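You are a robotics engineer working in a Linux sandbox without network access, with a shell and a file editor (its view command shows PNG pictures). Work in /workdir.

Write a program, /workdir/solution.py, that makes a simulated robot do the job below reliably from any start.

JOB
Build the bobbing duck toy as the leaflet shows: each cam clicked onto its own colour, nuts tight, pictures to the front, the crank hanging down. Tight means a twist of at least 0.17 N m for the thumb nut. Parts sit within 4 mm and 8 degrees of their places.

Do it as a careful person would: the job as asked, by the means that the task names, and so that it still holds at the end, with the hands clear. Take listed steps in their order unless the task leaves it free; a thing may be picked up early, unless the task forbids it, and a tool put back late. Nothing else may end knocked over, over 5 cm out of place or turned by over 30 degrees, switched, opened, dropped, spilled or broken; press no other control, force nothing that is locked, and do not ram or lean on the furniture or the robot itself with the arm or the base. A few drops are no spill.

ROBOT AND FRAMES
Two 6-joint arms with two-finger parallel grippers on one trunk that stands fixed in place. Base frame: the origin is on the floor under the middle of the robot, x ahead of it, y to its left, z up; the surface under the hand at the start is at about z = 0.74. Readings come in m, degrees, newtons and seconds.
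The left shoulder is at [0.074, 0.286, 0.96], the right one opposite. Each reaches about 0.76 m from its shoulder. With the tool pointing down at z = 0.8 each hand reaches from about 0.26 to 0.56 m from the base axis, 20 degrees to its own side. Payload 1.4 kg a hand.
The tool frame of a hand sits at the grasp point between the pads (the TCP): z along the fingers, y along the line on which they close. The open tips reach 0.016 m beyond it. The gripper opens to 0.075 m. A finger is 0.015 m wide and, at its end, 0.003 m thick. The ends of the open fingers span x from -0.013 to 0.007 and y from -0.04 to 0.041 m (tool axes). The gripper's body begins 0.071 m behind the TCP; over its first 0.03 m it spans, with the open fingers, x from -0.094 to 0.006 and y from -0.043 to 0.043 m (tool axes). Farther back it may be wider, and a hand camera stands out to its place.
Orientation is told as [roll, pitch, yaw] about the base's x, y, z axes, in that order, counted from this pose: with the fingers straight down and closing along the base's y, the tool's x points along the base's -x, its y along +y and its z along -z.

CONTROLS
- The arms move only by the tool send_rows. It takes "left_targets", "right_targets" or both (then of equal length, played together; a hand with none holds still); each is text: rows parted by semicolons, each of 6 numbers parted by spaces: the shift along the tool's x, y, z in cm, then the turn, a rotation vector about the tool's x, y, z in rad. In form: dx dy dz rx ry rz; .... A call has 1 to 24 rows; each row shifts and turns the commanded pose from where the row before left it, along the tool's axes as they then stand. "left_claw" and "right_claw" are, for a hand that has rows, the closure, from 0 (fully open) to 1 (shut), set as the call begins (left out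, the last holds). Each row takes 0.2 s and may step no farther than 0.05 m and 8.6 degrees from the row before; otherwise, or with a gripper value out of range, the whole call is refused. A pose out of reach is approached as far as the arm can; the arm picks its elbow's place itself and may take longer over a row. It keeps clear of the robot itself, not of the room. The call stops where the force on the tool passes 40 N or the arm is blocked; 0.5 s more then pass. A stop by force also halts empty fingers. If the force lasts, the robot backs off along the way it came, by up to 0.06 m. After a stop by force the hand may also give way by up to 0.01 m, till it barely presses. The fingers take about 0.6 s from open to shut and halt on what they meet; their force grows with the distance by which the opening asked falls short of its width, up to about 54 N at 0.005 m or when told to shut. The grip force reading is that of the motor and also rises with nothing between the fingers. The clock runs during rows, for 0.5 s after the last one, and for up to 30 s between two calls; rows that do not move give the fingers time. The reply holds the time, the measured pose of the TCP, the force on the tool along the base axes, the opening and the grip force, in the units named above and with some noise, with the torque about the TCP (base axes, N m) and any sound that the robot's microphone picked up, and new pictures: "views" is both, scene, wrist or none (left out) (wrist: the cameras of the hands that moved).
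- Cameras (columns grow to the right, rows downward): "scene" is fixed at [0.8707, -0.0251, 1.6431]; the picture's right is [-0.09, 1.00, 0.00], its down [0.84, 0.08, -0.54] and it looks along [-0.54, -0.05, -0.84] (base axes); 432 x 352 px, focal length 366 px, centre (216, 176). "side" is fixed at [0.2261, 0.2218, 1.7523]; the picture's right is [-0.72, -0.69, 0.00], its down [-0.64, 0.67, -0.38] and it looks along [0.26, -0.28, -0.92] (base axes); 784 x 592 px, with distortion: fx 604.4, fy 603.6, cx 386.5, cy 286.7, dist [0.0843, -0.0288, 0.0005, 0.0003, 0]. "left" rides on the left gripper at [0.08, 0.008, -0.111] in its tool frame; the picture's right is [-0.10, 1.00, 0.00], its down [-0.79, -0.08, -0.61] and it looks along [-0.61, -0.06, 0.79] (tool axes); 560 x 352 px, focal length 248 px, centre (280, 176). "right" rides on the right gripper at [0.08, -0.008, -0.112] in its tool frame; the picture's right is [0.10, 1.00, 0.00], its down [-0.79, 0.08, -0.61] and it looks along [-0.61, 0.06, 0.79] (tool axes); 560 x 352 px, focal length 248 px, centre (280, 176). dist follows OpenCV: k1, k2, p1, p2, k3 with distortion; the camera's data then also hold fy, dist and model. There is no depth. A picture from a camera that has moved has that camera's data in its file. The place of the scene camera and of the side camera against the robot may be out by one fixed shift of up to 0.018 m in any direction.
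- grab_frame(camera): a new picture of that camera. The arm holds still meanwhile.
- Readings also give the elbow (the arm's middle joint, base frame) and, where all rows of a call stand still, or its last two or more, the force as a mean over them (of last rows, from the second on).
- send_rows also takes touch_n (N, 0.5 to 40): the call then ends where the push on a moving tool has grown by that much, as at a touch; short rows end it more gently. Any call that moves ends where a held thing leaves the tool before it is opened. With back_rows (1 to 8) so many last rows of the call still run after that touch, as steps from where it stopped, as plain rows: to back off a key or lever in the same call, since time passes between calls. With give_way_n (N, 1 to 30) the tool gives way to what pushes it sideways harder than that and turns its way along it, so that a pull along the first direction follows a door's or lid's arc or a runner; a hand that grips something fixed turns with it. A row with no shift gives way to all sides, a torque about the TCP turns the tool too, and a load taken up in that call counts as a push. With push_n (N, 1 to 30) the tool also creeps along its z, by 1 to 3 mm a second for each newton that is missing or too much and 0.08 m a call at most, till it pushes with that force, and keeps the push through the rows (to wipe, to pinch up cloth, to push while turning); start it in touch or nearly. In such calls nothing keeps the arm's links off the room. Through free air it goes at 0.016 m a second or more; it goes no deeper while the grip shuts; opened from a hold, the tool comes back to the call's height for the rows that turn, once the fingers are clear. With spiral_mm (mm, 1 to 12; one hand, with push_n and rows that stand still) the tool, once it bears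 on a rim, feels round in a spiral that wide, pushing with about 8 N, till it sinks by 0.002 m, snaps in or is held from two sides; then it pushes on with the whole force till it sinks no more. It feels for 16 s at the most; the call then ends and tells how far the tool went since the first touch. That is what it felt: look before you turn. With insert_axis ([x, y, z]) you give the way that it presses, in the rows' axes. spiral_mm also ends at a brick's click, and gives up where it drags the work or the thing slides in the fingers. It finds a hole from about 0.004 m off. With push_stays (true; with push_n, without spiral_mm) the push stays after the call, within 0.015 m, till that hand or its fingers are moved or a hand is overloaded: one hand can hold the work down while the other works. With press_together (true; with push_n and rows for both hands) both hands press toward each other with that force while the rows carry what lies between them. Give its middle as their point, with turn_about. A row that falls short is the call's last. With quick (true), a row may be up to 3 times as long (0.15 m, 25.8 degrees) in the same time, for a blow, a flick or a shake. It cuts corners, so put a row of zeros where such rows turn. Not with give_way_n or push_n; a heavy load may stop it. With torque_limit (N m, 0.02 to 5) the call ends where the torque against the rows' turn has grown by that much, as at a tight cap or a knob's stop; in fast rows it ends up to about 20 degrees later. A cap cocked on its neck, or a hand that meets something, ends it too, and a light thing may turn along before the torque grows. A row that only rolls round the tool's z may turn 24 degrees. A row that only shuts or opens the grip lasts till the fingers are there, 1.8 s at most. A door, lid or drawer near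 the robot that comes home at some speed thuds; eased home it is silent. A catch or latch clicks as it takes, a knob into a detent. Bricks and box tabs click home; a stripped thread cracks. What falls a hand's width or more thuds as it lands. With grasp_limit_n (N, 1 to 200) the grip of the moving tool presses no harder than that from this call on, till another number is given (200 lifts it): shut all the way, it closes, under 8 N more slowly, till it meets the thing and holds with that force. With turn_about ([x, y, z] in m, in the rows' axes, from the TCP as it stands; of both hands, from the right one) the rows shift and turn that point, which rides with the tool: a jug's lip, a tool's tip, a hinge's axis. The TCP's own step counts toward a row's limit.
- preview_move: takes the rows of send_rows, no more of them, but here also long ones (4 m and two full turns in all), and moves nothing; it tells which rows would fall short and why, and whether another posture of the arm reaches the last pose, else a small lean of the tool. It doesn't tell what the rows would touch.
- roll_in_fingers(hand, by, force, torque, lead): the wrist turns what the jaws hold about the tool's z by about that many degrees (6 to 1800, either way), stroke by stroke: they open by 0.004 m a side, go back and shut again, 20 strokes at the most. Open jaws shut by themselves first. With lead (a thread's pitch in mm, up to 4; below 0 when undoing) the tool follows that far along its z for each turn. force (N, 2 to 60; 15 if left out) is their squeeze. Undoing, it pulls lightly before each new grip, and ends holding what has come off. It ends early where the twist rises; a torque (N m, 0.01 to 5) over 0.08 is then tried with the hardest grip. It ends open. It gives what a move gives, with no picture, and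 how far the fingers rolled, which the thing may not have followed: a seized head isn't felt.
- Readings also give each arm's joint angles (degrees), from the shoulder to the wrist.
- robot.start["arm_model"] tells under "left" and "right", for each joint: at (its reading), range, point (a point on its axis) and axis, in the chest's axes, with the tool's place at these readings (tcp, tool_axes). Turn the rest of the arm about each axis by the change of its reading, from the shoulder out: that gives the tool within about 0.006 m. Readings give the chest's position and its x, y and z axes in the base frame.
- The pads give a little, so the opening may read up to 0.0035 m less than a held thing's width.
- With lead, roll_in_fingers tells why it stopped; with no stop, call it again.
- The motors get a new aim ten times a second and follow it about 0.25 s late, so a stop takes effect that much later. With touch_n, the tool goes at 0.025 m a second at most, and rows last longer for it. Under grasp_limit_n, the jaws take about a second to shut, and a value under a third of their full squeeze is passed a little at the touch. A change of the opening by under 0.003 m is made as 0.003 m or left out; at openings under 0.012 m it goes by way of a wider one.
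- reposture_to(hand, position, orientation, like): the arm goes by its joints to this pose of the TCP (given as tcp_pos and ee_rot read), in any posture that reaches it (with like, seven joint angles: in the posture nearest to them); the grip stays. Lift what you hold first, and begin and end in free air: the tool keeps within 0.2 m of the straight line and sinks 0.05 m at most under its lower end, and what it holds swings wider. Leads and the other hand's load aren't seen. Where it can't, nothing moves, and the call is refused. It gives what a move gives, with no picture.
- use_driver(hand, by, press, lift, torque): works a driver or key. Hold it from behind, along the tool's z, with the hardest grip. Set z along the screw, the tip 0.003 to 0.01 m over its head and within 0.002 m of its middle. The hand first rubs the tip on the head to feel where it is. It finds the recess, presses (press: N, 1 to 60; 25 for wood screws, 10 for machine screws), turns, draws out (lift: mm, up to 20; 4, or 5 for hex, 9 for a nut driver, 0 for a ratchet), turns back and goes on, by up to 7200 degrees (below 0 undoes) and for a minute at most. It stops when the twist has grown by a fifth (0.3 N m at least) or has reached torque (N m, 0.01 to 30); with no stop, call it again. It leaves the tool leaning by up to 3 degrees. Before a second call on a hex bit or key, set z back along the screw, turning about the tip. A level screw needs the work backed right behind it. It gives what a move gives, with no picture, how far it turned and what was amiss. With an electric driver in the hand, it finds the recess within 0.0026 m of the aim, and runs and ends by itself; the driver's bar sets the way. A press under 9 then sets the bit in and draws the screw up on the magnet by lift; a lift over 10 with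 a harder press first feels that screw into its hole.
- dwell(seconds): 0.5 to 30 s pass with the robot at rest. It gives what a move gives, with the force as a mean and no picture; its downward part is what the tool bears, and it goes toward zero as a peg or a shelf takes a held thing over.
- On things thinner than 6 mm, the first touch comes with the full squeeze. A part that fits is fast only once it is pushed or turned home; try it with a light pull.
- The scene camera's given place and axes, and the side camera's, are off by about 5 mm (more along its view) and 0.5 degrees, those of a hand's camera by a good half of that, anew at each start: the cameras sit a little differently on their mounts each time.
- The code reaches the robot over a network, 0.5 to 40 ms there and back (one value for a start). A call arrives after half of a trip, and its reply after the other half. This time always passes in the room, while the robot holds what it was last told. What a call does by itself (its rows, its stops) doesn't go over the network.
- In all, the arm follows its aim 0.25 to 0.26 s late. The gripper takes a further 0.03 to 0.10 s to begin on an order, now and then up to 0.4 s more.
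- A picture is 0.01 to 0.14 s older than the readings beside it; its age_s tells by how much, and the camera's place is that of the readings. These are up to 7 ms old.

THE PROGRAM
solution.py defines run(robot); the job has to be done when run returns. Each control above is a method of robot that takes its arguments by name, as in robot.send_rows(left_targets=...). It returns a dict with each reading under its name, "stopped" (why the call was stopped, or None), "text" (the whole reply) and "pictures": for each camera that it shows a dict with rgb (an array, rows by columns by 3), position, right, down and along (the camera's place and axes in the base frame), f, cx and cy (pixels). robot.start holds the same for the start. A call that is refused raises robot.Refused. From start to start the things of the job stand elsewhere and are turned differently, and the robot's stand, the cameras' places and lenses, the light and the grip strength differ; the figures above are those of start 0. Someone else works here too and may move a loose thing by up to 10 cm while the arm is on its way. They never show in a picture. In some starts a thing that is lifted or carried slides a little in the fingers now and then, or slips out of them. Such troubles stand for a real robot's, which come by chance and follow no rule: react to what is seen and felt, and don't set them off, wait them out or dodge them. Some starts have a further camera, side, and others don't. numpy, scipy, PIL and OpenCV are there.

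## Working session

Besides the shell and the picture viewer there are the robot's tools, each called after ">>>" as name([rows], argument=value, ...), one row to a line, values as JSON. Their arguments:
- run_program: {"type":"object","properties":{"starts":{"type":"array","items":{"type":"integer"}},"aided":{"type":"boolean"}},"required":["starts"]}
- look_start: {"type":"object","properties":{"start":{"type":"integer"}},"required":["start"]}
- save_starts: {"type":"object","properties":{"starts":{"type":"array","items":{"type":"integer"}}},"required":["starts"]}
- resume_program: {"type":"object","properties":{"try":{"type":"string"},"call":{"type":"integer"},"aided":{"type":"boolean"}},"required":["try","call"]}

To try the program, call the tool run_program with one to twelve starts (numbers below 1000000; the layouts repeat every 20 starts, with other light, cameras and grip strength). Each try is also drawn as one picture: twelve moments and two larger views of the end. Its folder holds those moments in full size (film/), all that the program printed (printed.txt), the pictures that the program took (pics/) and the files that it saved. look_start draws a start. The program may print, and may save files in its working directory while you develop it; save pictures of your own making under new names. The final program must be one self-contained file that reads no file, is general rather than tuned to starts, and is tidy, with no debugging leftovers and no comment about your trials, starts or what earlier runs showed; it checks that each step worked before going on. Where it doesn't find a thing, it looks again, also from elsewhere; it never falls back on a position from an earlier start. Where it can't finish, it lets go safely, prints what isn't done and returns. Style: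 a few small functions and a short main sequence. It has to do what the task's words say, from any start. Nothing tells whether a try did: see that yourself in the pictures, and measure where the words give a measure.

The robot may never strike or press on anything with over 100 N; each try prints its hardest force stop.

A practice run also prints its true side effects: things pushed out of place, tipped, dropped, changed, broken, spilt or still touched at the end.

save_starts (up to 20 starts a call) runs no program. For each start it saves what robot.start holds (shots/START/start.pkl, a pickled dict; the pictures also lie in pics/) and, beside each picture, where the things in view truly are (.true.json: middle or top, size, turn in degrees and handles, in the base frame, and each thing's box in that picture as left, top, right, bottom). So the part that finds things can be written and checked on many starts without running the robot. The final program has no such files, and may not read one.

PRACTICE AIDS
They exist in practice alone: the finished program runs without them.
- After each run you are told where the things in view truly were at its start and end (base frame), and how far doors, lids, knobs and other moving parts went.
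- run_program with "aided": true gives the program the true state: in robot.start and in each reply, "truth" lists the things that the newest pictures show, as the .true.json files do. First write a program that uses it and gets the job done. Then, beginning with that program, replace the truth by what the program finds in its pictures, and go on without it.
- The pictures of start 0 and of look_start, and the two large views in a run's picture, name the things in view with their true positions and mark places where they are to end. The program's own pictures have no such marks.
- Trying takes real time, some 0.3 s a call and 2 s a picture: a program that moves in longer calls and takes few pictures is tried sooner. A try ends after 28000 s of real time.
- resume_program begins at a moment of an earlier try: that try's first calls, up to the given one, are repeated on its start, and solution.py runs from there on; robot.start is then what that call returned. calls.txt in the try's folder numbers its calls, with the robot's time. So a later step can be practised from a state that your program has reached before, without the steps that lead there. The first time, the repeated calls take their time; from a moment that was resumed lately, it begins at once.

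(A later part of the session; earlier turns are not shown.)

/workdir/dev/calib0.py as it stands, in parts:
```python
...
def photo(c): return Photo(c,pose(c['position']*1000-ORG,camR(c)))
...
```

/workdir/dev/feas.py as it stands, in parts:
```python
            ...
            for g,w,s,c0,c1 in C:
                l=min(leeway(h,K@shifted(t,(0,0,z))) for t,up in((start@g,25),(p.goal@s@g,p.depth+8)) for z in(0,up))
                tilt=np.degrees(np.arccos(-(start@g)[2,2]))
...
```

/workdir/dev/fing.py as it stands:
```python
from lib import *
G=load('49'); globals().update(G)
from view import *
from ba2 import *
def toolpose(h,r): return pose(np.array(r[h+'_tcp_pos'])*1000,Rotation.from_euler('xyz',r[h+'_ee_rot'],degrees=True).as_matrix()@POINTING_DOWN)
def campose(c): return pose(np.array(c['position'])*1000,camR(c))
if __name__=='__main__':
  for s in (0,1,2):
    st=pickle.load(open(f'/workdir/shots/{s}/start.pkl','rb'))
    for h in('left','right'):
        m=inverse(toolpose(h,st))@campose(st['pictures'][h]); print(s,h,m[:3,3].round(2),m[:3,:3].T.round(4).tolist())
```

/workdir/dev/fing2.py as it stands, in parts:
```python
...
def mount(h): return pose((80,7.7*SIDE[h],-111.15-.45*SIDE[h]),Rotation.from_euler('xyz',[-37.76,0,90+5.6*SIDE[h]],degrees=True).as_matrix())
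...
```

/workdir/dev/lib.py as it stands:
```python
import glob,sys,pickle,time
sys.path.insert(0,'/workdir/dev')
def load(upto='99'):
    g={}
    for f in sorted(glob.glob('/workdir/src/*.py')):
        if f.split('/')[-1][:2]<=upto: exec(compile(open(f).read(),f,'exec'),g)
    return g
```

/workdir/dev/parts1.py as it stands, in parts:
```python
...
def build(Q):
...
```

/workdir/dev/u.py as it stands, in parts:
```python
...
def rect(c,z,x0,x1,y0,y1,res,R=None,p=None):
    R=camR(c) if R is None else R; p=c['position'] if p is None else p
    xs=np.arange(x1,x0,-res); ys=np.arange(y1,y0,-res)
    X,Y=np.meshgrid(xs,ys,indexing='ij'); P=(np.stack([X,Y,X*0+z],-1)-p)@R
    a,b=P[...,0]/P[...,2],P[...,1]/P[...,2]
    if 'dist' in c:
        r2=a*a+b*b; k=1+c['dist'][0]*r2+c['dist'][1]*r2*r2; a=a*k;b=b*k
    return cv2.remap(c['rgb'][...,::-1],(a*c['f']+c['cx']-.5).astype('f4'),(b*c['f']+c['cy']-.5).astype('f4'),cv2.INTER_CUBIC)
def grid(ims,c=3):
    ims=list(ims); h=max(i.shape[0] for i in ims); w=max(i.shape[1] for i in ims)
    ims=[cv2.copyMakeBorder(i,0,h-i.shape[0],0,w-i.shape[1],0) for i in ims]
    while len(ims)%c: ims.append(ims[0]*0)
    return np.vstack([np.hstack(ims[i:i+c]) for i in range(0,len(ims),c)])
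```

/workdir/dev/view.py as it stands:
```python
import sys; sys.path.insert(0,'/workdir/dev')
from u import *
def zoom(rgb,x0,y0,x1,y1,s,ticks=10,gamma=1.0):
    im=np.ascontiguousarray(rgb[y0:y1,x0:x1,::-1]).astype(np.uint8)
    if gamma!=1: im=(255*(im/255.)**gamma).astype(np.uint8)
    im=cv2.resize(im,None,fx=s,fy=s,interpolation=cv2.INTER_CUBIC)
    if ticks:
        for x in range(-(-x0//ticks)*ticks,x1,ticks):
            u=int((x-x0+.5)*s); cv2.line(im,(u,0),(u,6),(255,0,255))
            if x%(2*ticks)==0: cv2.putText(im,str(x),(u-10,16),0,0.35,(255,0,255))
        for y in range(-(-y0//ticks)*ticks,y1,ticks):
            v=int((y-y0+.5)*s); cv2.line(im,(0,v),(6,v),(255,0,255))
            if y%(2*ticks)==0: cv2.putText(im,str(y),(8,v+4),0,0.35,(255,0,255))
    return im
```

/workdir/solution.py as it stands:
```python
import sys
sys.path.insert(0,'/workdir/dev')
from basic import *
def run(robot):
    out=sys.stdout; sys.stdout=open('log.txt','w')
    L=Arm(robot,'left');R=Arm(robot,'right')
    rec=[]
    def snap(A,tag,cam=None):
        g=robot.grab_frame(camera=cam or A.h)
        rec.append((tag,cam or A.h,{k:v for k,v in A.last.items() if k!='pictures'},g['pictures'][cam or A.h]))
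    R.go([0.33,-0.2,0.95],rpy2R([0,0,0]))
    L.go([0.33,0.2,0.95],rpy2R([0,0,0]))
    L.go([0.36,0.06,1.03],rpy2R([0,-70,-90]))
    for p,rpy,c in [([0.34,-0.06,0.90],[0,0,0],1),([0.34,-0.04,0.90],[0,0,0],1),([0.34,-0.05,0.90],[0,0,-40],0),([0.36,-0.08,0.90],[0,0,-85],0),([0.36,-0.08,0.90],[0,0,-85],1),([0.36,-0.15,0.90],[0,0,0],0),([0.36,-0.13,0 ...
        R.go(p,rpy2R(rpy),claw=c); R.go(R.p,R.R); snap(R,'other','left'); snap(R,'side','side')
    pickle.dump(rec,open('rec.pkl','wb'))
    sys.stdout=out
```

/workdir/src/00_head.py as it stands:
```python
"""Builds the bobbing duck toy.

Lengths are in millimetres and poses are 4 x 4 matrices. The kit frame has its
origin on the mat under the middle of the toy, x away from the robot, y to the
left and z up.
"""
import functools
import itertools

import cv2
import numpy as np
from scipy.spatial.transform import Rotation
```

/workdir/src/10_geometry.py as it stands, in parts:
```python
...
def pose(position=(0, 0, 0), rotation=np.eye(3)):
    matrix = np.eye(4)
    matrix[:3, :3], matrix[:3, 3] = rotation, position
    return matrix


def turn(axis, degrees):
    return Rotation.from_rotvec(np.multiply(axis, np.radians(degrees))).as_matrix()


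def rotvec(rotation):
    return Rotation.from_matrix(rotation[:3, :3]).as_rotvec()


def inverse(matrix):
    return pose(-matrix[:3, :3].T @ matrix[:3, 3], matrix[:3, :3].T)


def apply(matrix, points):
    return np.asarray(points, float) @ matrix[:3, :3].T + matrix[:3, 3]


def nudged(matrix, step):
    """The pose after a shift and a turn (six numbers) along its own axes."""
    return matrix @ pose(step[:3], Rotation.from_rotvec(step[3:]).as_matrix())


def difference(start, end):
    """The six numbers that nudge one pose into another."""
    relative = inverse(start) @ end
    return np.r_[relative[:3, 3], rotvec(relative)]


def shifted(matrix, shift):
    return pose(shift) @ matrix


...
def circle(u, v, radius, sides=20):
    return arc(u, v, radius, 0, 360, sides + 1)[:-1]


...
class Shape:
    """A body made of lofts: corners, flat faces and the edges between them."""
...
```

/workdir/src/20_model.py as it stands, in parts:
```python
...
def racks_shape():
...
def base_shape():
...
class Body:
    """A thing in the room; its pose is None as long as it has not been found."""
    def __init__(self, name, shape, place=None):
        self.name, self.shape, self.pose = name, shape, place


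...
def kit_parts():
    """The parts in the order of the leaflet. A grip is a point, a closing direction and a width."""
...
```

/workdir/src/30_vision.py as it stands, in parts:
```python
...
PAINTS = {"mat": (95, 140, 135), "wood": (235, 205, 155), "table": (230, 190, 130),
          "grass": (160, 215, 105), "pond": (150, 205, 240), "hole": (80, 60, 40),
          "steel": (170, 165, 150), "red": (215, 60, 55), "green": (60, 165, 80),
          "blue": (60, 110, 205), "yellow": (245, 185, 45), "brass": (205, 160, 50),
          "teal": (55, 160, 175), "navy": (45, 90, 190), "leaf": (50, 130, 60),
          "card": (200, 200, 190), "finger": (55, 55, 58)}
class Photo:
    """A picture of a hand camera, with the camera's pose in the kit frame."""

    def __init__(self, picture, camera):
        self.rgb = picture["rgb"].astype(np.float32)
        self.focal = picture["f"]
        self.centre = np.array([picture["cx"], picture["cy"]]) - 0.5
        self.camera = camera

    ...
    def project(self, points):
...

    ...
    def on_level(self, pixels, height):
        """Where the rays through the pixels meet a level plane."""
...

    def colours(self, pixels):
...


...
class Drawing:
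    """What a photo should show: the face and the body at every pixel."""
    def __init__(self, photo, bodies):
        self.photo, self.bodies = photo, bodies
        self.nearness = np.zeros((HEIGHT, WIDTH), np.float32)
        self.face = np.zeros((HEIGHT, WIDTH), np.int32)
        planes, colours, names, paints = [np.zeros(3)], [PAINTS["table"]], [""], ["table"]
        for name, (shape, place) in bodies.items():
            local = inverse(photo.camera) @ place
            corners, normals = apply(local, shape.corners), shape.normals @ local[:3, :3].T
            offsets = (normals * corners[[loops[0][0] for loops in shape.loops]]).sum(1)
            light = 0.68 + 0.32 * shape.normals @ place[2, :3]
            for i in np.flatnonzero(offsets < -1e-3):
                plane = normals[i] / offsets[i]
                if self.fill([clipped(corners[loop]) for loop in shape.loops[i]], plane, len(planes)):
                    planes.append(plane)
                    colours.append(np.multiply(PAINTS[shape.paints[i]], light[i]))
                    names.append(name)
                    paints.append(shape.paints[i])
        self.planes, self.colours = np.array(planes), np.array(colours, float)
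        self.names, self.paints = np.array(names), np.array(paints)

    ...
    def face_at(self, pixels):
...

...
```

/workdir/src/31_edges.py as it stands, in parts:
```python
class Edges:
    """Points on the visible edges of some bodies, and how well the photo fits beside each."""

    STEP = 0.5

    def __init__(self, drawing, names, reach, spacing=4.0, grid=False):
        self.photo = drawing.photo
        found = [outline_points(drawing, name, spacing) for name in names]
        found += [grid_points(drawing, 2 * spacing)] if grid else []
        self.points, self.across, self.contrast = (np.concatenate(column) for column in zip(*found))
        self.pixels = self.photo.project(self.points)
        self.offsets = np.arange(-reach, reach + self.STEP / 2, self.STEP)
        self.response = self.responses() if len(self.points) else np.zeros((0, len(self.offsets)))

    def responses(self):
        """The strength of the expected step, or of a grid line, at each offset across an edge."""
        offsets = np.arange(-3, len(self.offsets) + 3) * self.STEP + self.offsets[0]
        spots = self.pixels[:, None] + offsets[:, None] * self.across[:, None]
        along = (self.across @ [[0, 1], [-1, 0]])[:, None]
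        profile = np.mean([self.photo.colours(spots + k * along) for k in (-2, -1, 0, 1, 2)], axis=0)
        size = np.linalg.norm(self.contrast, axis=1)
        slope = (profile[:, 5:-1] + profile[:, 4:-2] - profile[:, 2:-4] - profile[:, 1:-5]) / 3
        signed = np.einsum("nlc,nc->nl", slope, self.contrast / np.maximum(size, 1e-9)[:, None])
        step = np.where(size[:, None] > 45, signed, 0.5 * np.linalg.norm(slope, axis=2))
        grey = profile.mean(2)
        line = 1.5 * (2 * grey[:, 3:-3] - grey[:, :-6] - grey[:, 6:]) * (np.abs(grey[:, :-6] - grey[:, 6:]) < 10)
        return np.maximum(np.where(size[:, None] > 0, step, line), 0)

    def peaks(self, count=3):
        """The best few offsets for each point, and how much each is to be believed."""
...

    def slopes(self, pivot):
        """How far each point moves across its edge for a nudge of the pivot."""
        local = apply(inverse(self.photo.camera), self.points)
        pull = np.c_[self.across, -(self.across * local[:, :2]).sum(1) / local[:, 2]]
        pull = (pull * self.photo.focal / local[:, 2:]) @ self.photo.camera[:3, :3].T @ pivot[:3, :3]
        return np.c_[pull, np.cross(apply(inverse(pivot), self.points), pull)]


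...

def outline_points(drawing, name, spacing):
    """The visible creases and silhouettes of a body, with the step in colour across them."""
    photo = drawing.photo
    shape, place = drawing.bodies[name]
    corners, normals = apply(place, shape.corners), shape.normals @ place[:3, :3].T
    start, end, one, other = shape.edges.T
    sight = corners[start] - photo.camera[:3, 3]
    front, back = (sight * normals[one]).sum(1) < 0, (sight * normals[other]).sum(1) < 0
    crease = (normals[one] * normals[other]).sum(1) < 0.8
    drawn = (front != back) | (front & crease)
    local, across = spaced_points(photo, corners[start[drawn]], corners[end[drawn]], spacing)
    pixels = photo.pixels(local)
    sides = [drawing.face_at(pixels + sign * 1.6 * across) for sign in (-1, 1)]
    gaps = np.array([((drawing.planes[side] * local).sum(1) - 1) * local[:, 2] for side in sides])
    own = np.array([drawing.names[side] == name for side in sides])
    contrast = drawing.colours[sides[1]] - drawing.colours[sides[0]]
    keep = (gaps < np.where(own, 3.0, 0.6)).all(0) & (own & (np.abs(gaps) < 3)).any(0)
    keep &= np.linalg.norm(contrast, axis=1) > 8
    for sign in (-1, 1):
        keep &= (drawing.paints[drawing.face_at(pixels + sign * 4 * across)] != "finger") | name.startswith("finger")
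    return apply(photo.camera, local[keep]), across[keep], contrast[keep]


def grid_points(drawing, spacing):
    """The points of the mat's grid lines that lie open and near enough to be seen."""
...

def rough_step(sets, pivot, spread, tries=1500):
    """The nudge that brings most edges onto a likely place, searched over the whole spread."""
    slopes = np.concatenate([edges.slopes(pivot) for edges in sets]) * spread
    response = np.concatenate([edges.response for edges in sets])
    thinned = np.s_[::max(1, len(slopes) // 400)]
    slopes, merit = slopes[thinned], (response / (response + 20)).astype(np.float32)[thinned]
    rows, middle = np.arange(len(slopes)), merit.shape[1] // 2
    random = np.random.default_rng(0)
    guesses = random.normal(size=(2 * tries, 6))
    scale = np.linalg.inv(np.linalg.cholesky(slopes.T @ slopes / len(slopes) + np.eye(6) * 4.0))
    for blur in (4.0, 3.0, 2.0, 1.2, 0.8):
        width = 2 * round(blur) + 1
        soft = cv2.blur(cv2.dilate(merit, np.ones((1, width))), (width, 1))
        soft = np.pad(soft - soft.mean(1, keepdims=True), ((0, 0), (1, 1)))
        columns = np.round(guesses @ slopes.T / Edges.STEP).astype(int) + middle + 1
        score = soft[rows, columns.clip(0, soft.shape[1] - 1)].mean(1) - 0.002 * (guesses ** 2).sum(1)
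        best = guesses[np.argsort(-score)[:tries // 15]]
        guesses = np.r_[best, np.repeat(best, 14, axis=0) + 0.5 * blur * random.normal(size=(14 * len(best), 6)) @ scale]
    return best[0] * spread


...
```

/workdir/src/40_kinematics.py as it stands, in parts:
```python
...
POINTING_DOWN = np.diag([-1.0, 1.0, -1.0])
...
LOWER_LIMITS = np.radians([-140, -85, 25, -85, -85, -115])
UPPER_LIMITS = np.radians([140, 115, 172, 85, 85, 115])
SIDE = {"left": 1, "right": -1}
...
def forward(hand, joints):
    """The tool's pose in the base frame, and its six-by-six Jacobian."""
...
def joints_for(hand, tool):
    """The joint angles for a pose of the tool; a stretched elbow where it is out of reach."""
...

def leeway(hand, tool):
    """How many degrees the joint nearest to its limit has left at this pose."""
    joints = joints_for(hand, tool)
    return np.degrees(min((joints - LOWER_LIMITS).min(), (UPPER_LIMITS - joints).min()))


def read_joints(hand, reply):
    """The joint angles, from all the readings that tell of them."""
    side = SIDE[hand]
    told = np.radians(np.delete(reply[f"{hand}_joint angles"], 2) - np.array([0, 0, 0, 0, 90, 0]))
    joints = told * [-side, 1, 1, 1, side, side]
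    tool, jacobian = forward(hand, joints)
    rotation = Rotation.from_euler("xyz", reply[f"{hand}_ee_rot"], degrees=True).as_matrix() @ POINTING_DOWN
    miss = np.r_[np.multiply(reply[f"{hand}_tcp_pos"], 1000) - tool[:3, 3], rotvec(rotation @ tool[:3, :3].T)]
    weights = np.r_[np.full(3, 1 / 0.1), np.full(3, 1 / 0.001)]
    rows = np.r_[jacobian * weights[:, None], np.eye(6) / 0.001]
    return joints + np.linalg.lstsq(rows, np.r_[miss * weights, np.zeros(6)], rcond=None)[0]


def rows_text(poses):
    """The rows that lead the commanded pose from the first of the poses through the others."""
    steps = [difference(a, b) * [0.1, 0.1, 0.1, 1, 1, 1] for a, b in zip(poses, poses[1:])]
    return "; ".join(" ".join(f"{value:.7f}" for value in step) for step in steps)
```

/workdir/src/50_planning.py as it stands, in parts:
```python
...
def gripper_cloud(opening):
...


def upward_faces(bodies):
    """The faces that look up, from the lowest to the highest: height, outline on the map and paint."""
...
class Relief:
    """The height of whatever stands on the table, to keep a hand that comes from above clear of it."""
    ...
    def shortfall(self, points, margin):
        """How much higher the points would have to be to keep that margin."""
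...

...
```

```bash
cd /workdir; python3 - <<'E'
s=open('/workdir/src/30_vision.py').read()
s=s.replace('''    def __init__(self, picture, camera):
        self.rgb''','''    def __init__(self, picture, place):
        self.rgb''').replace("self.camera = camera","self.pose = place").replace("self.camera","self.pose").replace("photo.camera","photo.pose")
s=s.replace('''        planes, colours, names, paints = [np.zeros(3)], [PAINTS["table"]], [""], ["table"]
        for name, (shape, place) in bodies.items():
            local = inverse(photo.pose) @ place
''','''        planes, colours, names, paints = [np.zeros(3)], [PAINTS["table"]], [""], ["table"]
        for body in bodies:
            shape, local = body.shape, inverse(photo.pose) @ body.pose
''').replace("light = 0.68 + 0.32 * shape.normals @ place[2, :3]","light = 0.62 + 0.38 * (shape.normals @ body.pose[2, :3]).clip(-0.3, 1)").replace("names.append(name)","names.append(body.name)")
s=s.replace("self.photo, self.bodies = photo, bodies","self.photo = photo")
open('/workdir/src/30_vision.py','w').write(s)
s=open('/workdir/src/31_edges.py').read()
s=s.replace("photo.camera","photo.pose")
i=s.index('def rough_step'); s=s[:i].rstrip()+'\n'
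s=s.replace('''    """Points on the visible edges of some bodies, and how well the photo fits beside each."""''','''    """Points on the visible edges of a body, and how well the photo fits beside each."""''')
s=s.replace('''    def __init__(self, drawing, names, reach, spacing=4.0, grid=False):
        self.photo = drawing.photo
        found = [outline_points(drawing, name, spacing) for name in names]
        found += [grid_points(drawing, 2 * spacing)] if grid else []
''','''    def __init__(self, drawing, body, reach, spacing=4.0):
        self.photo, self.body = drawing.photo, body
        found = [outline_points(drawing, body, spacing)]
        found += [grid_points(drawing, 2 * spacing)] if body.name == "mat" and reach <= 6 else []
''')
s=s.replace("step = np.where(size[:, None] > 45, signed, 0.5 * np.linalg.norm(slope, axis=2))","step = np.maximum(signed * (size[:, None] > 45), 0.5 * np.linalg.norm(slope, axis=2))")
s=s.replace("def outline_points(drawing, name, spacing):","def outline_points(drawing, body, spacing):").replace('''    photo = drawing.photo
    shape, place = drawing.bodies[name]
''','''    photo, name, shape, place = drawing.photo, body.name, body.shape, body.pose
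''')
s=s.replace('''    def slopes(self, pivot):''','''    def found(self):
        """Which of the points lie on an edge in the photo."""
        offsets, belief = self.peaks()
        return ((np.abs(offsets) < 1.2) & (belief > 0.2)).any(1)

    def slopes(self, pivot):''')
open('/workdir/src/31_edges.py','w').write(s)
E
cat > src/32_fit.py <<'E'


def covariance(shifts, degrees):
    return np.diag(np.square(np.r_[np.broadcast_to(shifts, 3), np.radians(np.broadcast_to(degrees, 3))]))


def turned_covariance(matrix, rotation):
    """A covariance that is given in outer axes, in the axes of a thing with that rotation."""
    both = np.kron(np.eye(2), rotation[:3, :3])
    return both.T @ matrix @ both


class Guess:
    """The uncertain pose of a body, with the things that move along with it."""

    def __init__(self, body, spread, riders=()):
        self.body, self.spread, self.movers = body, spread, [body, *riders]
        self.total = np.zeros(6)

    def nudge(self, step):
        change = nudged(self.body.pose, step) @ inverse(self.body.pose)
        for mover in self.movers:
            mover.pose = change @ mover.pose
        self.total += step

    def sense(self, body, photo):
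        """One if a nudge moves the body before the camera, minus one if it moves the camera."""
        return (body in self.movers) - (photo in self.movers)

    def slopes(self, edges):
        return self.sense(edges.body, edges.photo) * edges.slopes(self.body.pose)


def rough_step(sets, guess, share, tries=1200):
    """The nudge that brings most edges onto a likely place, searched over a share of the spread."""
    root = np.linalg.cholesky(guess.spread) * share
    slopes = np.concatenate([guess.slopes(edges) for edges in sets]) @ root
    response = np.concatenate([edges.response for edges in sets])
    thinned = np.s_[::max(1, len(slopes) // 300)]
    slopes, merit = slopes[thinned], (response / (response + 20)).astype(np.float32)[thinned]
    rows, middle = np.arange(len(slopes)), merit.shape[1] // 2
    random = np.random.default_rng(0)
    trials = np.r_[np.zeros((1, 6)), random.normal(size=(2 * tries, 6))]
    scale = np.linalg.inv(np.linalg.cholesky(slopes.T @ slopes / len(slopes) + np.eye(6) * 4.0))
    for blur in (4.0, 3.0, 2.0, 1.2, 0.8):
        width = 2 * round(blur) + 1
        soft = cv2.blur(cv2.dilate(merit, np.ones((1, width))), (width, 1))
        soft = np.pad(soft - soft.mean(1, keepdims=True), ((0, 0), (1, 1)))
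        columns = np.round(trials @ slopes.T / Edges.STEP).astype(int) + middle + 1
        score = soft[rows, columns.clip(0, soft.shape[1] - 1)].mean(1) - 0.003 * (trials ** 2).sum(1)
        best = trials[np.argsort(-score)[:tries // 15]]
        trials = np.r_[best, np.repeat(best, 14, axis=0) + 0.5 * blur * random.normal(size=(14 * len(best), 6)) @ scale]
    return root @ best[0]


def fine_step(sets, guesses, widths):
    """Nudges all the guesses together onto the edges, and notes how sure each of them is then."""
    slopes = np.concatenate([np.hstack([guess.slopes(edges) for guess in guesses]) for edges in sets])
    offsets, belief = (np.concatenate(column) for column in zip(*(edges.peaks() for edges in sets)))
    prior = block_diag(*(np.linalg.inv(guess.spread) for guess in guesses))
    expected = -np.concatenate([guess.total for guess in guesses])
    step = np.zeros(len(prior))
    for width in np.repeat(widths, 3):
        share = belief * np.exp(-0.5 * ((offsets - (slopes @ step)[:, None]) / width) ** 2)
        share *= belief / (share.sum(1, keepdims=True) + 0.15) / (2 * width) ** 2
        doubt = np.linalg.inv((slopes.T * share.sum(1)) @ slopes + prior)
        step = doubt @ (slopes.T @ (share * offsets).sum(1) + prior @ expected)
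    for guess, first in zip(guesses, range(0, len(step), 6)):
        guess.nudge(step[first:first + 6])
        guess.doubt = doubt[first:first + 6, first:first + 6]


class Fit:
    """Brings a model of the room into line with a photo, by the edges of some of its bodies."""

    def __init__(self, photo, bodies, watched):
        self.photo, self.bodies, self.watched = photo, bodies, watched
        self.drawing = Drawing(photo, bodies)

    def edges(self, bodies, reach):
        return [Edges(self.drawing, body, reach, 2.5 if isinstance(body, Part) else 4.0) for body in bodies]

    def roughly(self, guess):
        bodies = [body for body in self.watched if guess.sense(body, self.photo)]
        slopes = np.concatenate([guess.slopes(edges) for edges in self.edges(bodies, 1)])
        if len(slopes) < 12:
            return
        scatter = np.sqrt(np.percentile(((slopes @ guess.spread) * slopes).sum(1), 80))
        for share in (1.0, 0.4, 0.15):
            if scatter * share > 1.2:
                sets = self.edges(bodies, int(np.clip(3 * scatter * share, 7, 40)))
                if sum(len(edges.points) for edges in sets) >= 12:
                    guess.nudge(rough_step(sets, guess, share))
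                    self.drawing = Drawing(self.photo, self.bodies)

    def run(self, guesses):
        for guess in guesses:
            self.roughly(guess)
        for reach, widths in ((5, (1.8, 1.1)), (3, (1.0, 0.6))):
            fine_step(self.edges(self.watched, reach), guesses, widths)
            self.drawing = Drawing(self.photo, self.bodies)
        self.found = {edges.body: edges.found() for edges in self.edges(self.watched, 3)}
        return self

    def share(self, *bodies):
        """The share of the bodies' edges that the photo bears out."""
        found = np.concatenate([self.found[body] for body in bodies])
        return found.sum() / (len(found) + 5)
E
sed -i 's/^from scipy.spatial.transform import Rotation/from scipy.linalg import block_diag\nfrom scipy.spatial.transform import Rotation/' src/00_head.py
cat > src/45_hand.py <<'E'
# --------------------------------------------------------------------- hands

FRICTION_BAND = np.radians([0.2, 0.62, 0.48, 0.24, 0.28, 0.26])
SAG = np.radians([0, 0.3, 0, -0.15, 0, 0])
STILL = np.radians(0.03)


class Calibration:
    """A Kalman filter for the errors of both arms' joint readings and for where the kit lies."""

    def __init__(self):
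        self.offsets = {side: np.zeros(6) for side in SIDE}
        self.kit = pose((400, 0, MAT_HEIGHT))
        self.spread = np.diag(np.square(np.r_[np.full(12, np.radians(1.6)), 25, 25, 2, np.radians(3)]))
        self.columns = {"left": np.arange(6), "right": np.arange(6, 12)}

    def tool(self, side, joints):
        return inverse(self.kit) @ forward(side, joints + self.offsets[side])[0]

    def joints(self, side, tool):
        return joints_for(side, self.kit @ tool) - self.offsets[side]

    def slopes(self, side, joints):
        """How the tool's pose, in its own axes, changes with each of the unknowns."""
        place, jacobian = forward(side, joints + self.offsets[side])
        tool = inverse(self.kit) @ place
        slopes = np.zeros((6, 16))
        slopes[:, self.columns[side]] = np.kron(np.eye(2), place[:3, :3].T) @ jacobian
        by_kit = np.r_[np.c_[np.eye(3), np.cross(Z, tool[:3, 3])], np.c_[np.zeros((3, 3)), Z]]
        slopes[:, 12:] = -np.kron(np.eye(2), tool[:3, :3].T) @ by_kit
        return slopes

    def tool_spread(self, side, joints):
        slopes = self.slopes(side, joints)
        return slopes @ self.spread @ slopes.T

    def moved(self, side, change):
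        columns = self.columns[side]
        self.spread[columns, columns] += np.radians(0.2) ** 2 * min(np.linalg.norm(change), 1) + np.radians(0.015) ** 2

    def update(self, side, joints, tool, doubt):
        spread = self.tool_spread(side, joints)
        gain = self.spread @ self.slopes(side, joints).T @ np.linalg.inv(spread)
        step = gain @ difference(self.tool(side, joints), tool)
        self.spread = self.spread - gain @ (spread - doubt) @ gain.T
        self.kit = nudged(self.kit, np.r_[step[12:15], 0, 0, step[15]])
        for name, columns in self.columns.items():
            self.offsets[name] = self.offsets[name] + step[columns]
        self.offsets[side] = joints_for(side, self.kit @ tool) - joints


def between(start, end, count):
    """Poses at even steps along the straight way from one pose to another."""
    step = difference(start, end)
    return [nudged(start, step * part) for part in np.arange(1, count + 1) / count]


class Hand:
    """One arm: it moves its tool through the kit frame, allowing for the friction of its joints."""

    def __init__(self, robot, side, calibration):
        self.robot, self.side, self.calibration = robot, side, calibration
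        self.lag = np.array([-FRICTION_BAND, FRICTION_BAND]) - SAG
        self.held, self.grasp = None, None
        self.joints = read_joints(side, robot.start)
        self.read(robot.start)
        picture = robot.start["pictures"][side]
        axes = Rotation.from_matrix(np.c_[picture["right"], picture["down"], picture["along"]]).as_matrix()
        self.mount = inverse(forward(side, self.joints)[0]) @ pose(np.multiply(picture["position"], 1000), axes)
        self.take_up_command()

    def read(self, reply):
        joints = read_joints(self.side, reply)
        self.calibration.moved(self.side, joints - self.joints)
        self.joints, self.width = joints, 1000 * reply[f"{self.side}_gripper_width"]
        self.reply = reply
        if self.held:
            self.held.pose = self.tool() @ inverse(self.grasp)

    def tool(self):
        return self.calibration.tool(self.side, self.joints)

    def joints_at(self, tool):
        return self.calibration.joints(self.side, tool)

    def leeway(self, tool):
        return joint_leeway(self.joints_at(tool))

    def take_up_command(self):
        """Sets the commanded pose to the one that holds the arm where it is."""
        self.aim = self.joints + self.lag.mean(0)
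        command = forward(self.side, self.aim)[0]
        angles = Rotation.from_matrix(command[:3, :3] @ POINTING_DOWN).as_euler("xyz", degrees=True)
        self.read(self.robot.reposture_to(hand=self.side, position=list(command[:3, 3] / 1000), orientation=list(angles)))

    def send(self, aims, **options):
        """Plays joint aims as rows; false if the robot stopped on the way."""
        poses = [forward(self.side, aim)[0] for aim in [self.aim, *aims]]
        for first in range(0, len(aims), 24):
            rows = {f"{self.side}_targets": rows_text(poses[first:first + 25])}
            self.read(self.robot.send_rows(**rows, **options))
            if self.reply["stopped"]:
                self.take_up_command()
                return False
        self.aim = aims[-1]
        return True

    def lag_for(self, change, share=1.0):
        return self.lag.mean(0) + share * (self.lag[1] - self.lag[0]) / 2 * np.sign(change) * (np.abs(change) > STILL)

    def follow(self, path, free=True):
        """Moves through joint angles; in free air, what the arm then trails by is learnt."""
        changes = np.diff([self.joints, *path], axis=0)
        aims = [self.joints + self.lag_for(changes[0], 0.6)] if len(path) > 1 else []
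        arrived = self.send(aims + [joints + self.lag_for(change) for joints, change in zip(path, changes)])
        if arrived and free:
            for way, moving in enumerate((changes[-1] < -STILL, changes[-1] > STILL)):
                surprise = (self.aim - self.joints - self.lag[way]).clip(-0.5 * FRICTION_BAND, 0.5 * FRICTION_BAND)
                self.lag[way] += 0.6 * surprise * moving
        return arrived

    def line(self, target, step=15.0, free=True):
        shift, angle = np.linalg.norm(difference(self.tool(), target).reshape(2, 3), axis=1)
        count = int(max(shift / step, np.degrees(angle) / min(step, 6))) + 1
        return self.follow([self.joints_at(tool) for tool in between(self.tool(), target, count)], free)

    def miss(self, target, tip):
        """How far the tool is from a target: at a point that it carries, and in degrees."""
        tool = self.tool()
        return apply(target, tip) - apply(tool, tip), np.degrees(rotvec(target[:3, :3] @ tool[:3, :3].T))

    def settle(self, target, tip=PAD, within=0.4, tries=8):
        for _ in range(tries):
            shift, angles = self.miss(target, tip)
            if np.linalg.norm(shift * (1, 1, 0.5)) < within and np.linalg.norm(angles) < within:
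                return True
            self.follow([self.joints_at(target)])
        return False

    def set_opening(self, opening, **options):
        self.send([self.aim] * 3, **{f"{self.side}_claw": float(np.clip(1 - opening / FULL_OPENING, 0, 1))}, **options)

    def bodies(self):
        tool = self.tool()
        fingers = [Body(f"finger {self.side} {sign}", shape, tool @ pose(sign * self.width / 2 * Y)) for sign, shape in FINGERS.items()]
        return [Body(f"palm {self.side}", PALM, tool), *fingers]
E
python3 - <<'E'
s=open('/workdir/src/40_kinematics.py').read()
i=s.index('def leeway'); j=s.index('def read_joints')
s=s[:i]+'''def joint_leeway(joints):
    """How many degrees the joint nearest to its limit has left."""
    return np.degrees(min((joints - LOWER_LIMITS).min(), (UPPER_LIMITS - joints).min()))


'''+s[j:]
s=s.replace('''    steps = [difference''','''    steps = [difference''')
open('/workdir/src/40_kinematics.py','w').write(s)
E
sed -i 's/leeway(h,K@shifted(t,(0,0,z)))/joint_leeway(joints_for(h,K@shifted(t,(0,0,z))))/' dev/feas.py
```

```text
(no output)
```

```bash
cd /workdir/dev; cat > t.py <<'E'
from fing import *
import glob,json
rec=pickle.load(open('/workdir/runs/004_start0/rec.pkl','rb')); P,cams=pickle.load(open('/workdir/dev/cal1.pkl','rb'))
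ph=Photo(rec[15][2],shifted(cams[15],(0,20,0)))
print(ph.on_level(np.array([(130,110),(450,128)]),-3))
ims=[]
for s in (0,3,7,10,15,16):
    st=pickle.load(open(f'/workdir/shots/{s}/start.pkl','rb')); c=st['pictures']['scene']
    ims.append(rect(c,.746,0.05,.85,-.6,.6,.002))
cv2.imwrite('/workdir/tmp/m.png',grid(ims,3))
E
python3 t.py
```

```text
[[ 229.3192 -210.1114   -3.    ]
 [ 222.0903  196.1314   -3.    ]]
```

View /workdir/tmp/m.png

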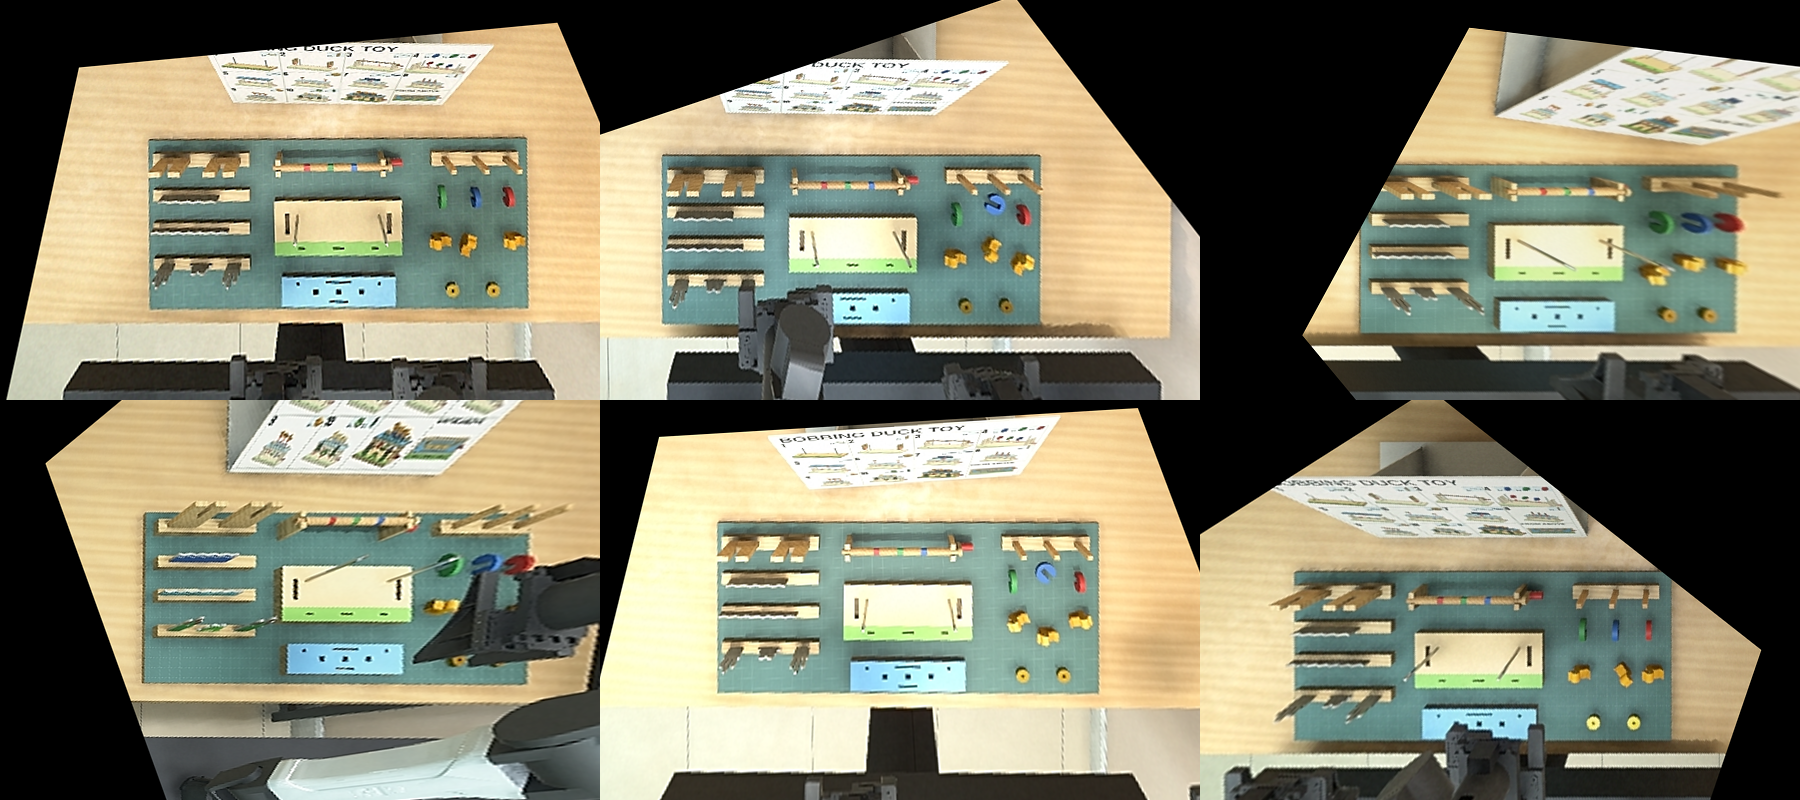

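```bash
cd /workdir; cat > src/60_bench.py <<'E'
# --------------------------------------------------------------------- bench

ON_THE_MAT = covariance((1.5, 1.5, 0.1), (0.05, 0.05, 0.6))
PLAY = covariance((0.6, 0.6, 0.4), (1.2, 1.2, 1.2))
IN_FINGERS = covariance((1.5, 0.4, 1.5), (1.2, 2.5, 1.2))


class Trouble(Exception):
    """A step did not work out."""


def greenness(rgb):
    rgb = np.asarray(rgb, np.float32)
    return np.clip(np.log((rgb[..., 1] + 10) / (rgb[..., 0] + 10)) / 0.2, -1, 1)


def upper_hull(heights):
    """The lowest curve that bends only downwards and lies over all the heights."""
    index = np.arange(len(heights))
    hull = np.array(heights, float)
    for i, j in itertools.combinations(index, 2):
        hull[i:j + 1] = np.maximum(hull[i:j + 1], np.interp(index[i:j + 1], (i, j), (heights[i], heights[j])))
    return hull


class Bench:
    """The two hands and what is known of the things before them."""

    def __init__(self, robot):
        self.calibration = Calibration()
        self.hands = [Hand(robot, side, self.calibration) for side in SIDE]
        self.mat = Body("mat", Shape().box(np.mean(MAT_X), 0, np.ptp(MAT_X), np.ptp(MAT_Y), -3, 0, "mat"), np.eye(4))
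        self.racks = Body("racks", racks_shape(), np.eye(4))
        self.leaflet = Body("leaflet", Shape().box(300, 0, 180, 500, 0, 80, "card").box(315, 0, 150, 500, 80, 320, "card"), np.eye(4))
        self.base = Body("base", base_shape(), np.eye(4))
        self.parts = kit_parts()

    def bodies(self):
        return [self.mat, self.racks, self.base] + [part for part in self.parts if part.pose is not None]

    def relief(self, *without):
        return Relief([body for body in self.bodies() + [self.leaflet] if body not in without])

    def mounted(self):
        return [part for part in self.parts if part.mounted]

    # Looking

    def photo(self, hand):
        hand.send([hand.aim], views="wrist")
        return Photo(hand.reply["pictures"][hand.side], hand.tool() @ hand.mount)

    def fit_mount(self, hand, photo):
        """Finds from the fingers in a photo how the camera sits on the hand."""
        gripper = hand.bodies()
        before = photo.pose
        guess = Guess(photo, hand.mount_spread)
        fit = Fit(photo, self.bodies() + gripper, gripper[1:]).run([guess])
        if fit.share(*gripper[1:]) > 0.6:
            hand.mount, hand.mount_spread = hand.mount @ inverse(before) @ photo.pose, guess.doubt * 4
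        photo.pose = hand.tool() @ hand.mount

    def fit(self, hand, photo, subjects=(), spread=None):
        """Fits the camera, the base and the subjects, each a body and its spread, to a photo."""
        gripper = hand.bodies()
        carried = [hand.held] if hand.held else []
        if spread is None:
            spread = self.calibration.tool_spread(hand.side, hand.joints)
        tool = Guess(gripper[0], spread, [photo, *gripper[1:], *carried])
        guesses = [tool, Guess(self.base, ON_THE_MAT, self.mounted())] + [Guess(*subject) for subject in subjects]
        watched = [self.mat, self.racks, self.base] + [subject[0] for subject in subjects]
        before = {body: body.pose for body in self.bodies()}
        fit = Fit(photo, self.bodies() + gripper, watched).run(guesses)
        fit.guesses = {guess.body: guess for guess in guesses}
        fit.sound = fit.share(self.racks, self.base, *watched[3:]) > 0.45
        if not fit.sound:
            for body, place in before.items():
                body.pose = place
            return fit
        self.calibration.update(hand.side, hand.joints, gripper[0].pose, tool.doubt)
        if hand.held:
            hand.grasp = inverse(hand.held.pose) @ gripper[0].pose
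        return fit

    def look(self, hand, *subjects):
        return self.fit(hand, self.photo(hand), subjects)

    def match_mat(self, hand, photo):
        """Moves a photo's pose over the table to where the green of the mat matches best."""
        cell = 4
        spots = np.moveaxis(np.mgrid[-400:400:cell, -600:600:cell, 0:1], 0, -1)[:, :, 0]
        pixels = photo.project(spots)
        seen = (apply(inverse(photo.pose), spots)[..., 2] > NEAR) & (np.abs(pixels - photo.centre) < photo.centre).all(-1)
        ground = greenness(photo.colours(pixels)) * seen * (Drawing(photo, hand.bodies()).face_at(pixels) == 0)
        plan = np.full(MAP_SIZE, -1, np.float32)
        for _, outline, paint in upward_faces(self.bodies()):
            cv2.fillPoly(plan, [outline], float(greenness(PAINTS[paint])), shift=4)
        plan = plan[::cell, ::cell]
        plan[np.abs(spots[..., 0] + 10) > 200] = plan[np.abs(spots[..., 1]) > 430] = 0
        padded = np.pad(ground.astype(np.float32), 60)
        matches = []
        for yaw in range(-30, 31, 2):
            turned = cv2.warpAffine(plan, cv2.getRotationMatrix2D((150, 100), yaw, 1), plan.shape[::-1])
            _, score, _, (j, i) = cv2.minMaxLoc(cv2.matchTemplate(padded, turned, cv2.TM_CCORR))
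            matches.append((score, (i - 60) * cell, (j - 60) * cell, yaw))
        _, x, y, yaw = max(matches)
        return pose((x, y, 0), turn(Z, yaw))

    def find_kit(self, hand):
        """Finds the kit in this hand's camera, from one place after another."""
        for x, y in ((320, 150), (300, 60), (340, 250), (280, 200)):
            place = pose((x, y * SIDE[hand.side], 950), turn(Y, -8) @ POINTING_DOWN)
            hand.follow(joint_steps(hand.joints, joints_for(hand.side, place)))
            photo = self.photo(hand)
            self.fit_mount(hand, photo)
            tool = inverse(self.match_mat(hand, photo)) @ hand.tool()
            self.calibration.update(hand.side, hand.joints, tool, self.calibration.tool_spread(hand.side, hand.joints) * 0.9)
            photo.pose = hand.tool() @ hand.mount
            ground = hand.tool() @ pose((0, 0, hand.tool()[2, 3]))
            lever = np.eye(6)
            lever[:3, 3:] = np.cross((inverse(hand.tool()) @ ground)[:3, 3], np.eye(3)).T
            if self.fit(hand, photo, spread=lever @ covariance((5, 5, 8), (2.5, 2.5, 1.5)) @ lever.T).sound:
                return
        raise Trouble("the kit was not found")

    # Moving

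    def raised(self, hand, joints, height):
        """Joint angles that hold the tool higher, leaning it as far as the wrist needs."""
        target = shifted(self.calibration.tool(hand.side, joints), height * Z)
        joints = hand.joints_at(target).clip(LOWER_LIMITS, UPPER_LIMITS)
        for _ in range(4):
            place, jacobian = forward(hand.side, joints + self.calibration.offsets[hand.side])
            miss = (self.calibration.kit @ target)[:3, 3] - place[:3, 3]
            step = np.linalg.solve(jacobian[:3, :3].T @ jacobian[:3, :3] + 900 * np.eye(3), jacobian[:3, :3].T @ miss)
            joints = (joints + np.r_[step, 0, 0, 0]).clip(LOWER_LIMITS, UPPER_LIMITS)
        return joints

    def way(self, hand, end):
        """Joint angles that lead up, over everything in between, and down to the end."""
        relief = self.relief(hand.held)
        cloud = gripper_cloud(round(hand.width))
        if hand.held:
            cloud = np.r_[cloud, apply(inverse(hand.grasp), hand.held.shape.cloud(4))]
        route = [hand.joints] + joint_steps(hand.joints, end, 2.5)
        lifts = np.zeros(len(route))
        for _ in range(3):
            path = [self.raised(hand, joints, lift) for joints, lift in zip(route, lifts)]
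            short = [relief.shortfall(apply(self.calibration.tool(hand.side, joints), cloud), 12) for joints in path]
            if max(short) < 1:
                break
            lifts = upper_hull(np.maximum(lifts + short, lifts))
        path = [self.raised(hand, joints, lift) for joints, lift in zip(route, lifts)]
        rise, sink = ([self.raised(hand, route[k], lift) for lift in np.arange(0, lifts[k], 20)] for k in (0, -1))
        return thinned(hand.side, rise + path + sink[::-1], (len(rise), len(rise) + len(path) - 1))

    def travel(self, hand, target):
        self.travel_joints(hand, hand.joints_at(target))

    def travel_joints(self, hand, joints):
        for other in self.hands:
            if other is not hand:
                self.park(other)
        if not hand.follow(self.way(hand, joints.clip(LOWER_LIMITS, UPPER_LIMITS))):
            raise Trouble(f"the {hand.side} arm was stopped: {hand.reply['stopped']}")

    def park(self, hand):
        rest = joints_for(hand.side, pose((300, 420 * SIDE[hand.side], 990), turn(Y, -10) @ POINTING_DOWN))
        if np.abs(hand.joints - rest).max() > 0.1:
            hand.follow(self.way(hand, rest))
E
cat >> src/40_kinematics.py <<'E'


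def joint_steps(start, end, degrees=3.0):
    count = int(np.degrees(np.linalg.norm((end - start) * (1, 1, 1, 0.8, 0.6, 0.5))) / degrees) + 1
    return list(np.linspace(start, end, count + 1)[1:])


def thinned(hand, path, corners):
    """The path without its start, in rows of a fair length that keep its corners."""
    rows = [path[0]]
    for i, joints in enumerate(path[1:], 1):
        step = difference(forward(hand, rows[-1])[0], forward(hand, joints)[0])
        size = max(np.linalg.norm(step[:3]) / 36, np.degrees(np.linalg.norm(step[3:])) / 6.5)
        if size > 0.55 or i in corners or i == len(path) - 1:
            rows += list(np.linspace(rows[-1], joints, int(size) + 2)[1:])
        if i in corners:
            rows.append(joints)
    return rows[1:]
E
sed -i 's/^        self.take_up_command()\n\n    def read/XX/' src/45_hand.py
python3 - <<'E'
s=open('/workdir/src/45_hand.py').read()
s=s.replace("1000), axes)\n","1000), axes)\n        self.mount_spread = covariance(2.5, 0.2)\n")
open('/workdir/src/45_hand.py','w').write(s)
E
cat > dev/hooks.py <<'E'
# ---- development harness (not part of the final program)
import sys, os, time, pickle, traceback
np.set_printoptions(precision=2, suppress=True, linewidth=200)
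_LOG = None; _N = [0]; _T0 = time.time(); _BENCH = [None]; _CALLS = [0]; _NOW = [0.0]
def log(*a):
    print('[%d %.0f]' % (_CALLS[0], _NOW[0]), *a, file=_LOG, flush=True)
def p6(m): return '(%.1f %.1f %.1f | %.1f %.1f %.1f)' % (*m[:3, 3], *np.degrees(rotvec(m)))
def d6(a, b):
    r = b[:3, :3] @ a[:3, :3].T
    return '(%.1f %.1f %.1f | %.1f %.1f %.1f)' % (*(b[:3, 3] - a[:3, 3]), *np.degrees(rotvec(r)))
def overlay(fit, s=2):
    im = cv2.resize(fit.photo.rgb[..., ::-1].astype(np.uint8), None, fx=s, fy=s, interpolation=cv2.INTER_CUBIC)
    for e in fit.edges(fit.watched, 3):
        if len(e.points):
            for p, k in zip(e.pixels, e.found()):
                cv2.circle(im, tuple(int(v) for v in np.round(((p + .5) * s - .5) * 8)), 8, (255, 0, 255) if k else (0, 0, 255), -1, cv2.LINE_AA, 3)
    return im
_fit = Bench.fit
def _logged_fit(self, hand, photo, subjects=(), spread=None):
    before = hand.tool(); poses = {b: b.pose for b in self.bodies()}; grasp = hand.grasp; t = time.process_time()
    start = dict(rgb=photo.rgb.astype(np.uint8), camera=photo.pose, side=hand.side, width=hand.width, mount=hand.mount, joints=hand.joints, poses={b.name: b.pose for b in self.bodies()}, held=hand.held and hand.held.name,
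                 subjects=[(s[0].name, s[1]) for s in subjects], spread=self.calibration.tool_spread(hand.side, hand.joints) if spread is None else spread, mounted=[p.name for p in self.mounted()])
    fit = _fit(self, hand, photo, subjects, spread)
    _N[0] += 1; n = _N[0]
    start.update(after={b.name: b.pose for b in self.bodies()}, camera_after=photo.pose, sound=fit.sound)
    os.makedirs('look', exist_ok=True); pickle.dump(start, open('look/%03d.pkl' % n, 'wb'))
    if fit.sound: cv2.imwrite('look/%03d.jpg' % n, overlay(fit), [1, 88])
    else: cv2.imwrite('look/%03d.jpg' % n, cv2.resize(start['rgb'][..., ::-1], None, fx=2, fy=2), [1, 88])
    text = ' ; '.join('%s %.2f/%d %s' % (b.name, fit.share(b), len(fit.found[b]), '' if b in (self.mat, self.racks) else ('grasp' + p6(hand.grasp and None or inverse(grasp) @ hand.grasp) if False else d6(poses[b], b.pose))) for b in fit.watched)
    log('LOOK', n, hand.side[0], 'ok' if fit.sound else 'BAD', 'tool', d6(before, hand.tool()), text, '%.1fs' % (time.process_time() - t))
    return fit
Bench.fit = _logged_fit
class _Robot:
    def __init__(self, robot): self._r = robot; self.start = robot.start
    def __getattr__(self, name):
        f = getattr(self._r, name)
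        if not callable(f) or isinstance(f, type): return f
        def call(*a, **k):
            r = f(*a, **k); _CALLS[0] += 1; _NOW[0] = r.get('time', _NOW[0])
            if r.get('stopped'): log('STOPPED', name, r['stopped'])
            extra = [l for l in r.get('text', '').split('\n') if any(w in l.lower() for w in ('sound', 'heard', 'click', 'thud', 'crack'))]
            if extra: log('SOUND', extra)
            return r
        return call
def checkpoint(bench, tag):
    robots = [h.robot for h in bench.hands]; replies = [h.reply for h in bench.hands]
    for h in bench.hands: h.robot = None; h.reply = {k: v for k, v in h.reply.items() if k != 'pictures'}
    state = dict(cal=bench.calibration.__dict__, hands=[{k: (v.name if isinstance(v, Body) else v) for k, v in h.__dict__.items() if k != 'calibration'} for h in bench.hands],
                 bodies={b.name: {k: v for k, v in b.__dict__.items() if k in ('pose', 'mounted', 'goal')} for b in [bench.base] + bench.parts}, calls=_CALLS[0], n=_N[0])
    os.makedirs('ck', exist_ok=True); pickle.dump(state, open('ck/%d.pkl' % _CALLS[0], 'wb'))
    for h, r, y in zip(bench.hands, robots, replies): h.robot = r; h.reply = y
    log('CHECKPOINT', tag, 'call', _CALLS[0])
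def restore(robot, path):
    state = pickle.load(open(path, 'rb')); init = Hand.__init__
    Hand.__init__ = lambda self, robot, side, calibration: setattr(self, 'calibration', calibration)
    bench = Bench(robot); Hand.__init__ = init
    bench.calibration.__dict__.update(state['cal']); named = {b.name: b for b in [bench.base] + bench.parts}
    for name, d in state['bodies'].items():
        d = dict(d); d.pop('goal', None); named[name].__dict__.update(d)
    for h, d in zip(bench.hands, state['hands']):
        h.__dict__.update(d); h.robot = robot; h.held = named.get(h.held)
    _CALLS[0] = state['calls']; _N[0] = state['n']
    return bench
def part(bench, name): return next(p for p in bench.parts if p.name == name)
_main = globals().get('run')
def run(robot):
    global _LOG
    _LOG = open('log.txt', 'w')
    try: (globals().get('experiment') or _main)(_Robot(robot))
    except Exception:
        log(traceback.format_exc()); print(traceback.format_exc()[-600:])
    log('END real %.0f cpu %.0f' % (time.time() - _T0, time.process_time()))
E
cat > build.py <<'E'
"""build.py [dev [experiment.py]] -> solution.py"""
import glob,sys
text='\n\n'.join(open(f).read().strip('\n')+'\n' for f in sorted(glob.glob('/workdir/src/*.py')))
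if len(sys.argv)>1:
    text+='\n\n'+open('/workdir/dev/hooks.py').read()
    if len(sys.argv)>2: text+='\n\n'+open(sys.argv[2]).read()
compile(text,'solution.py','exec')
open('/workdir/solution.py','w').write(text)
print(len(text.split('\n')),'lines')
E
mkdir -p exp; cat > exp/e1.py <<'E'
def experiment(robot):
    b=Bench(robot); L,R=b.hands
    for h in b.hands:
        b.find_kit(h); log(h.side,'kit',p6(b.calibration.kit),'off',np.degrees(b.calibration.offsets[h.side]),'mount',h.mount[:3,3])
        b.park(h)
    checkpoint(b,'found')
    rng=np.random.default_rng(0)
    for h,pts in((L,[(-60,200,150),(0,60,170),(60,250,150)]),(R,[(-60,-250,100),(0,-20,170)])):
        for p in pts:
            T=pose(p,turn(Y,-25)@POINTING_DOWN); b.travel(h,T); log('arrived',*h.miss(T,PAD)); f=b.look(h); b.fit_mount(h,b.photo(h)); log('mount',h.mount[:3,3])
            for k in range(4):
                T=shifted(T,rng.normal(size=3)*2); e=[]
                for i in range(5):
                    h.follow([h.joints_at(T)]); e.append(np.degrees(h.joints_at(T)-h.joints)); log('  ',h.miss(T,PAD)[0],e[-1],'lag',np.degrees(h.aim-h.joints))
                if k%2: b.look(h)
            T=shifted(T,-10*Z); h.line(T,2.5); log('down',h.miss(T,PAD)[0]); b.look(h)
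E
python3 build.py dev exp/e1.py
```

```text
1176 lines
```

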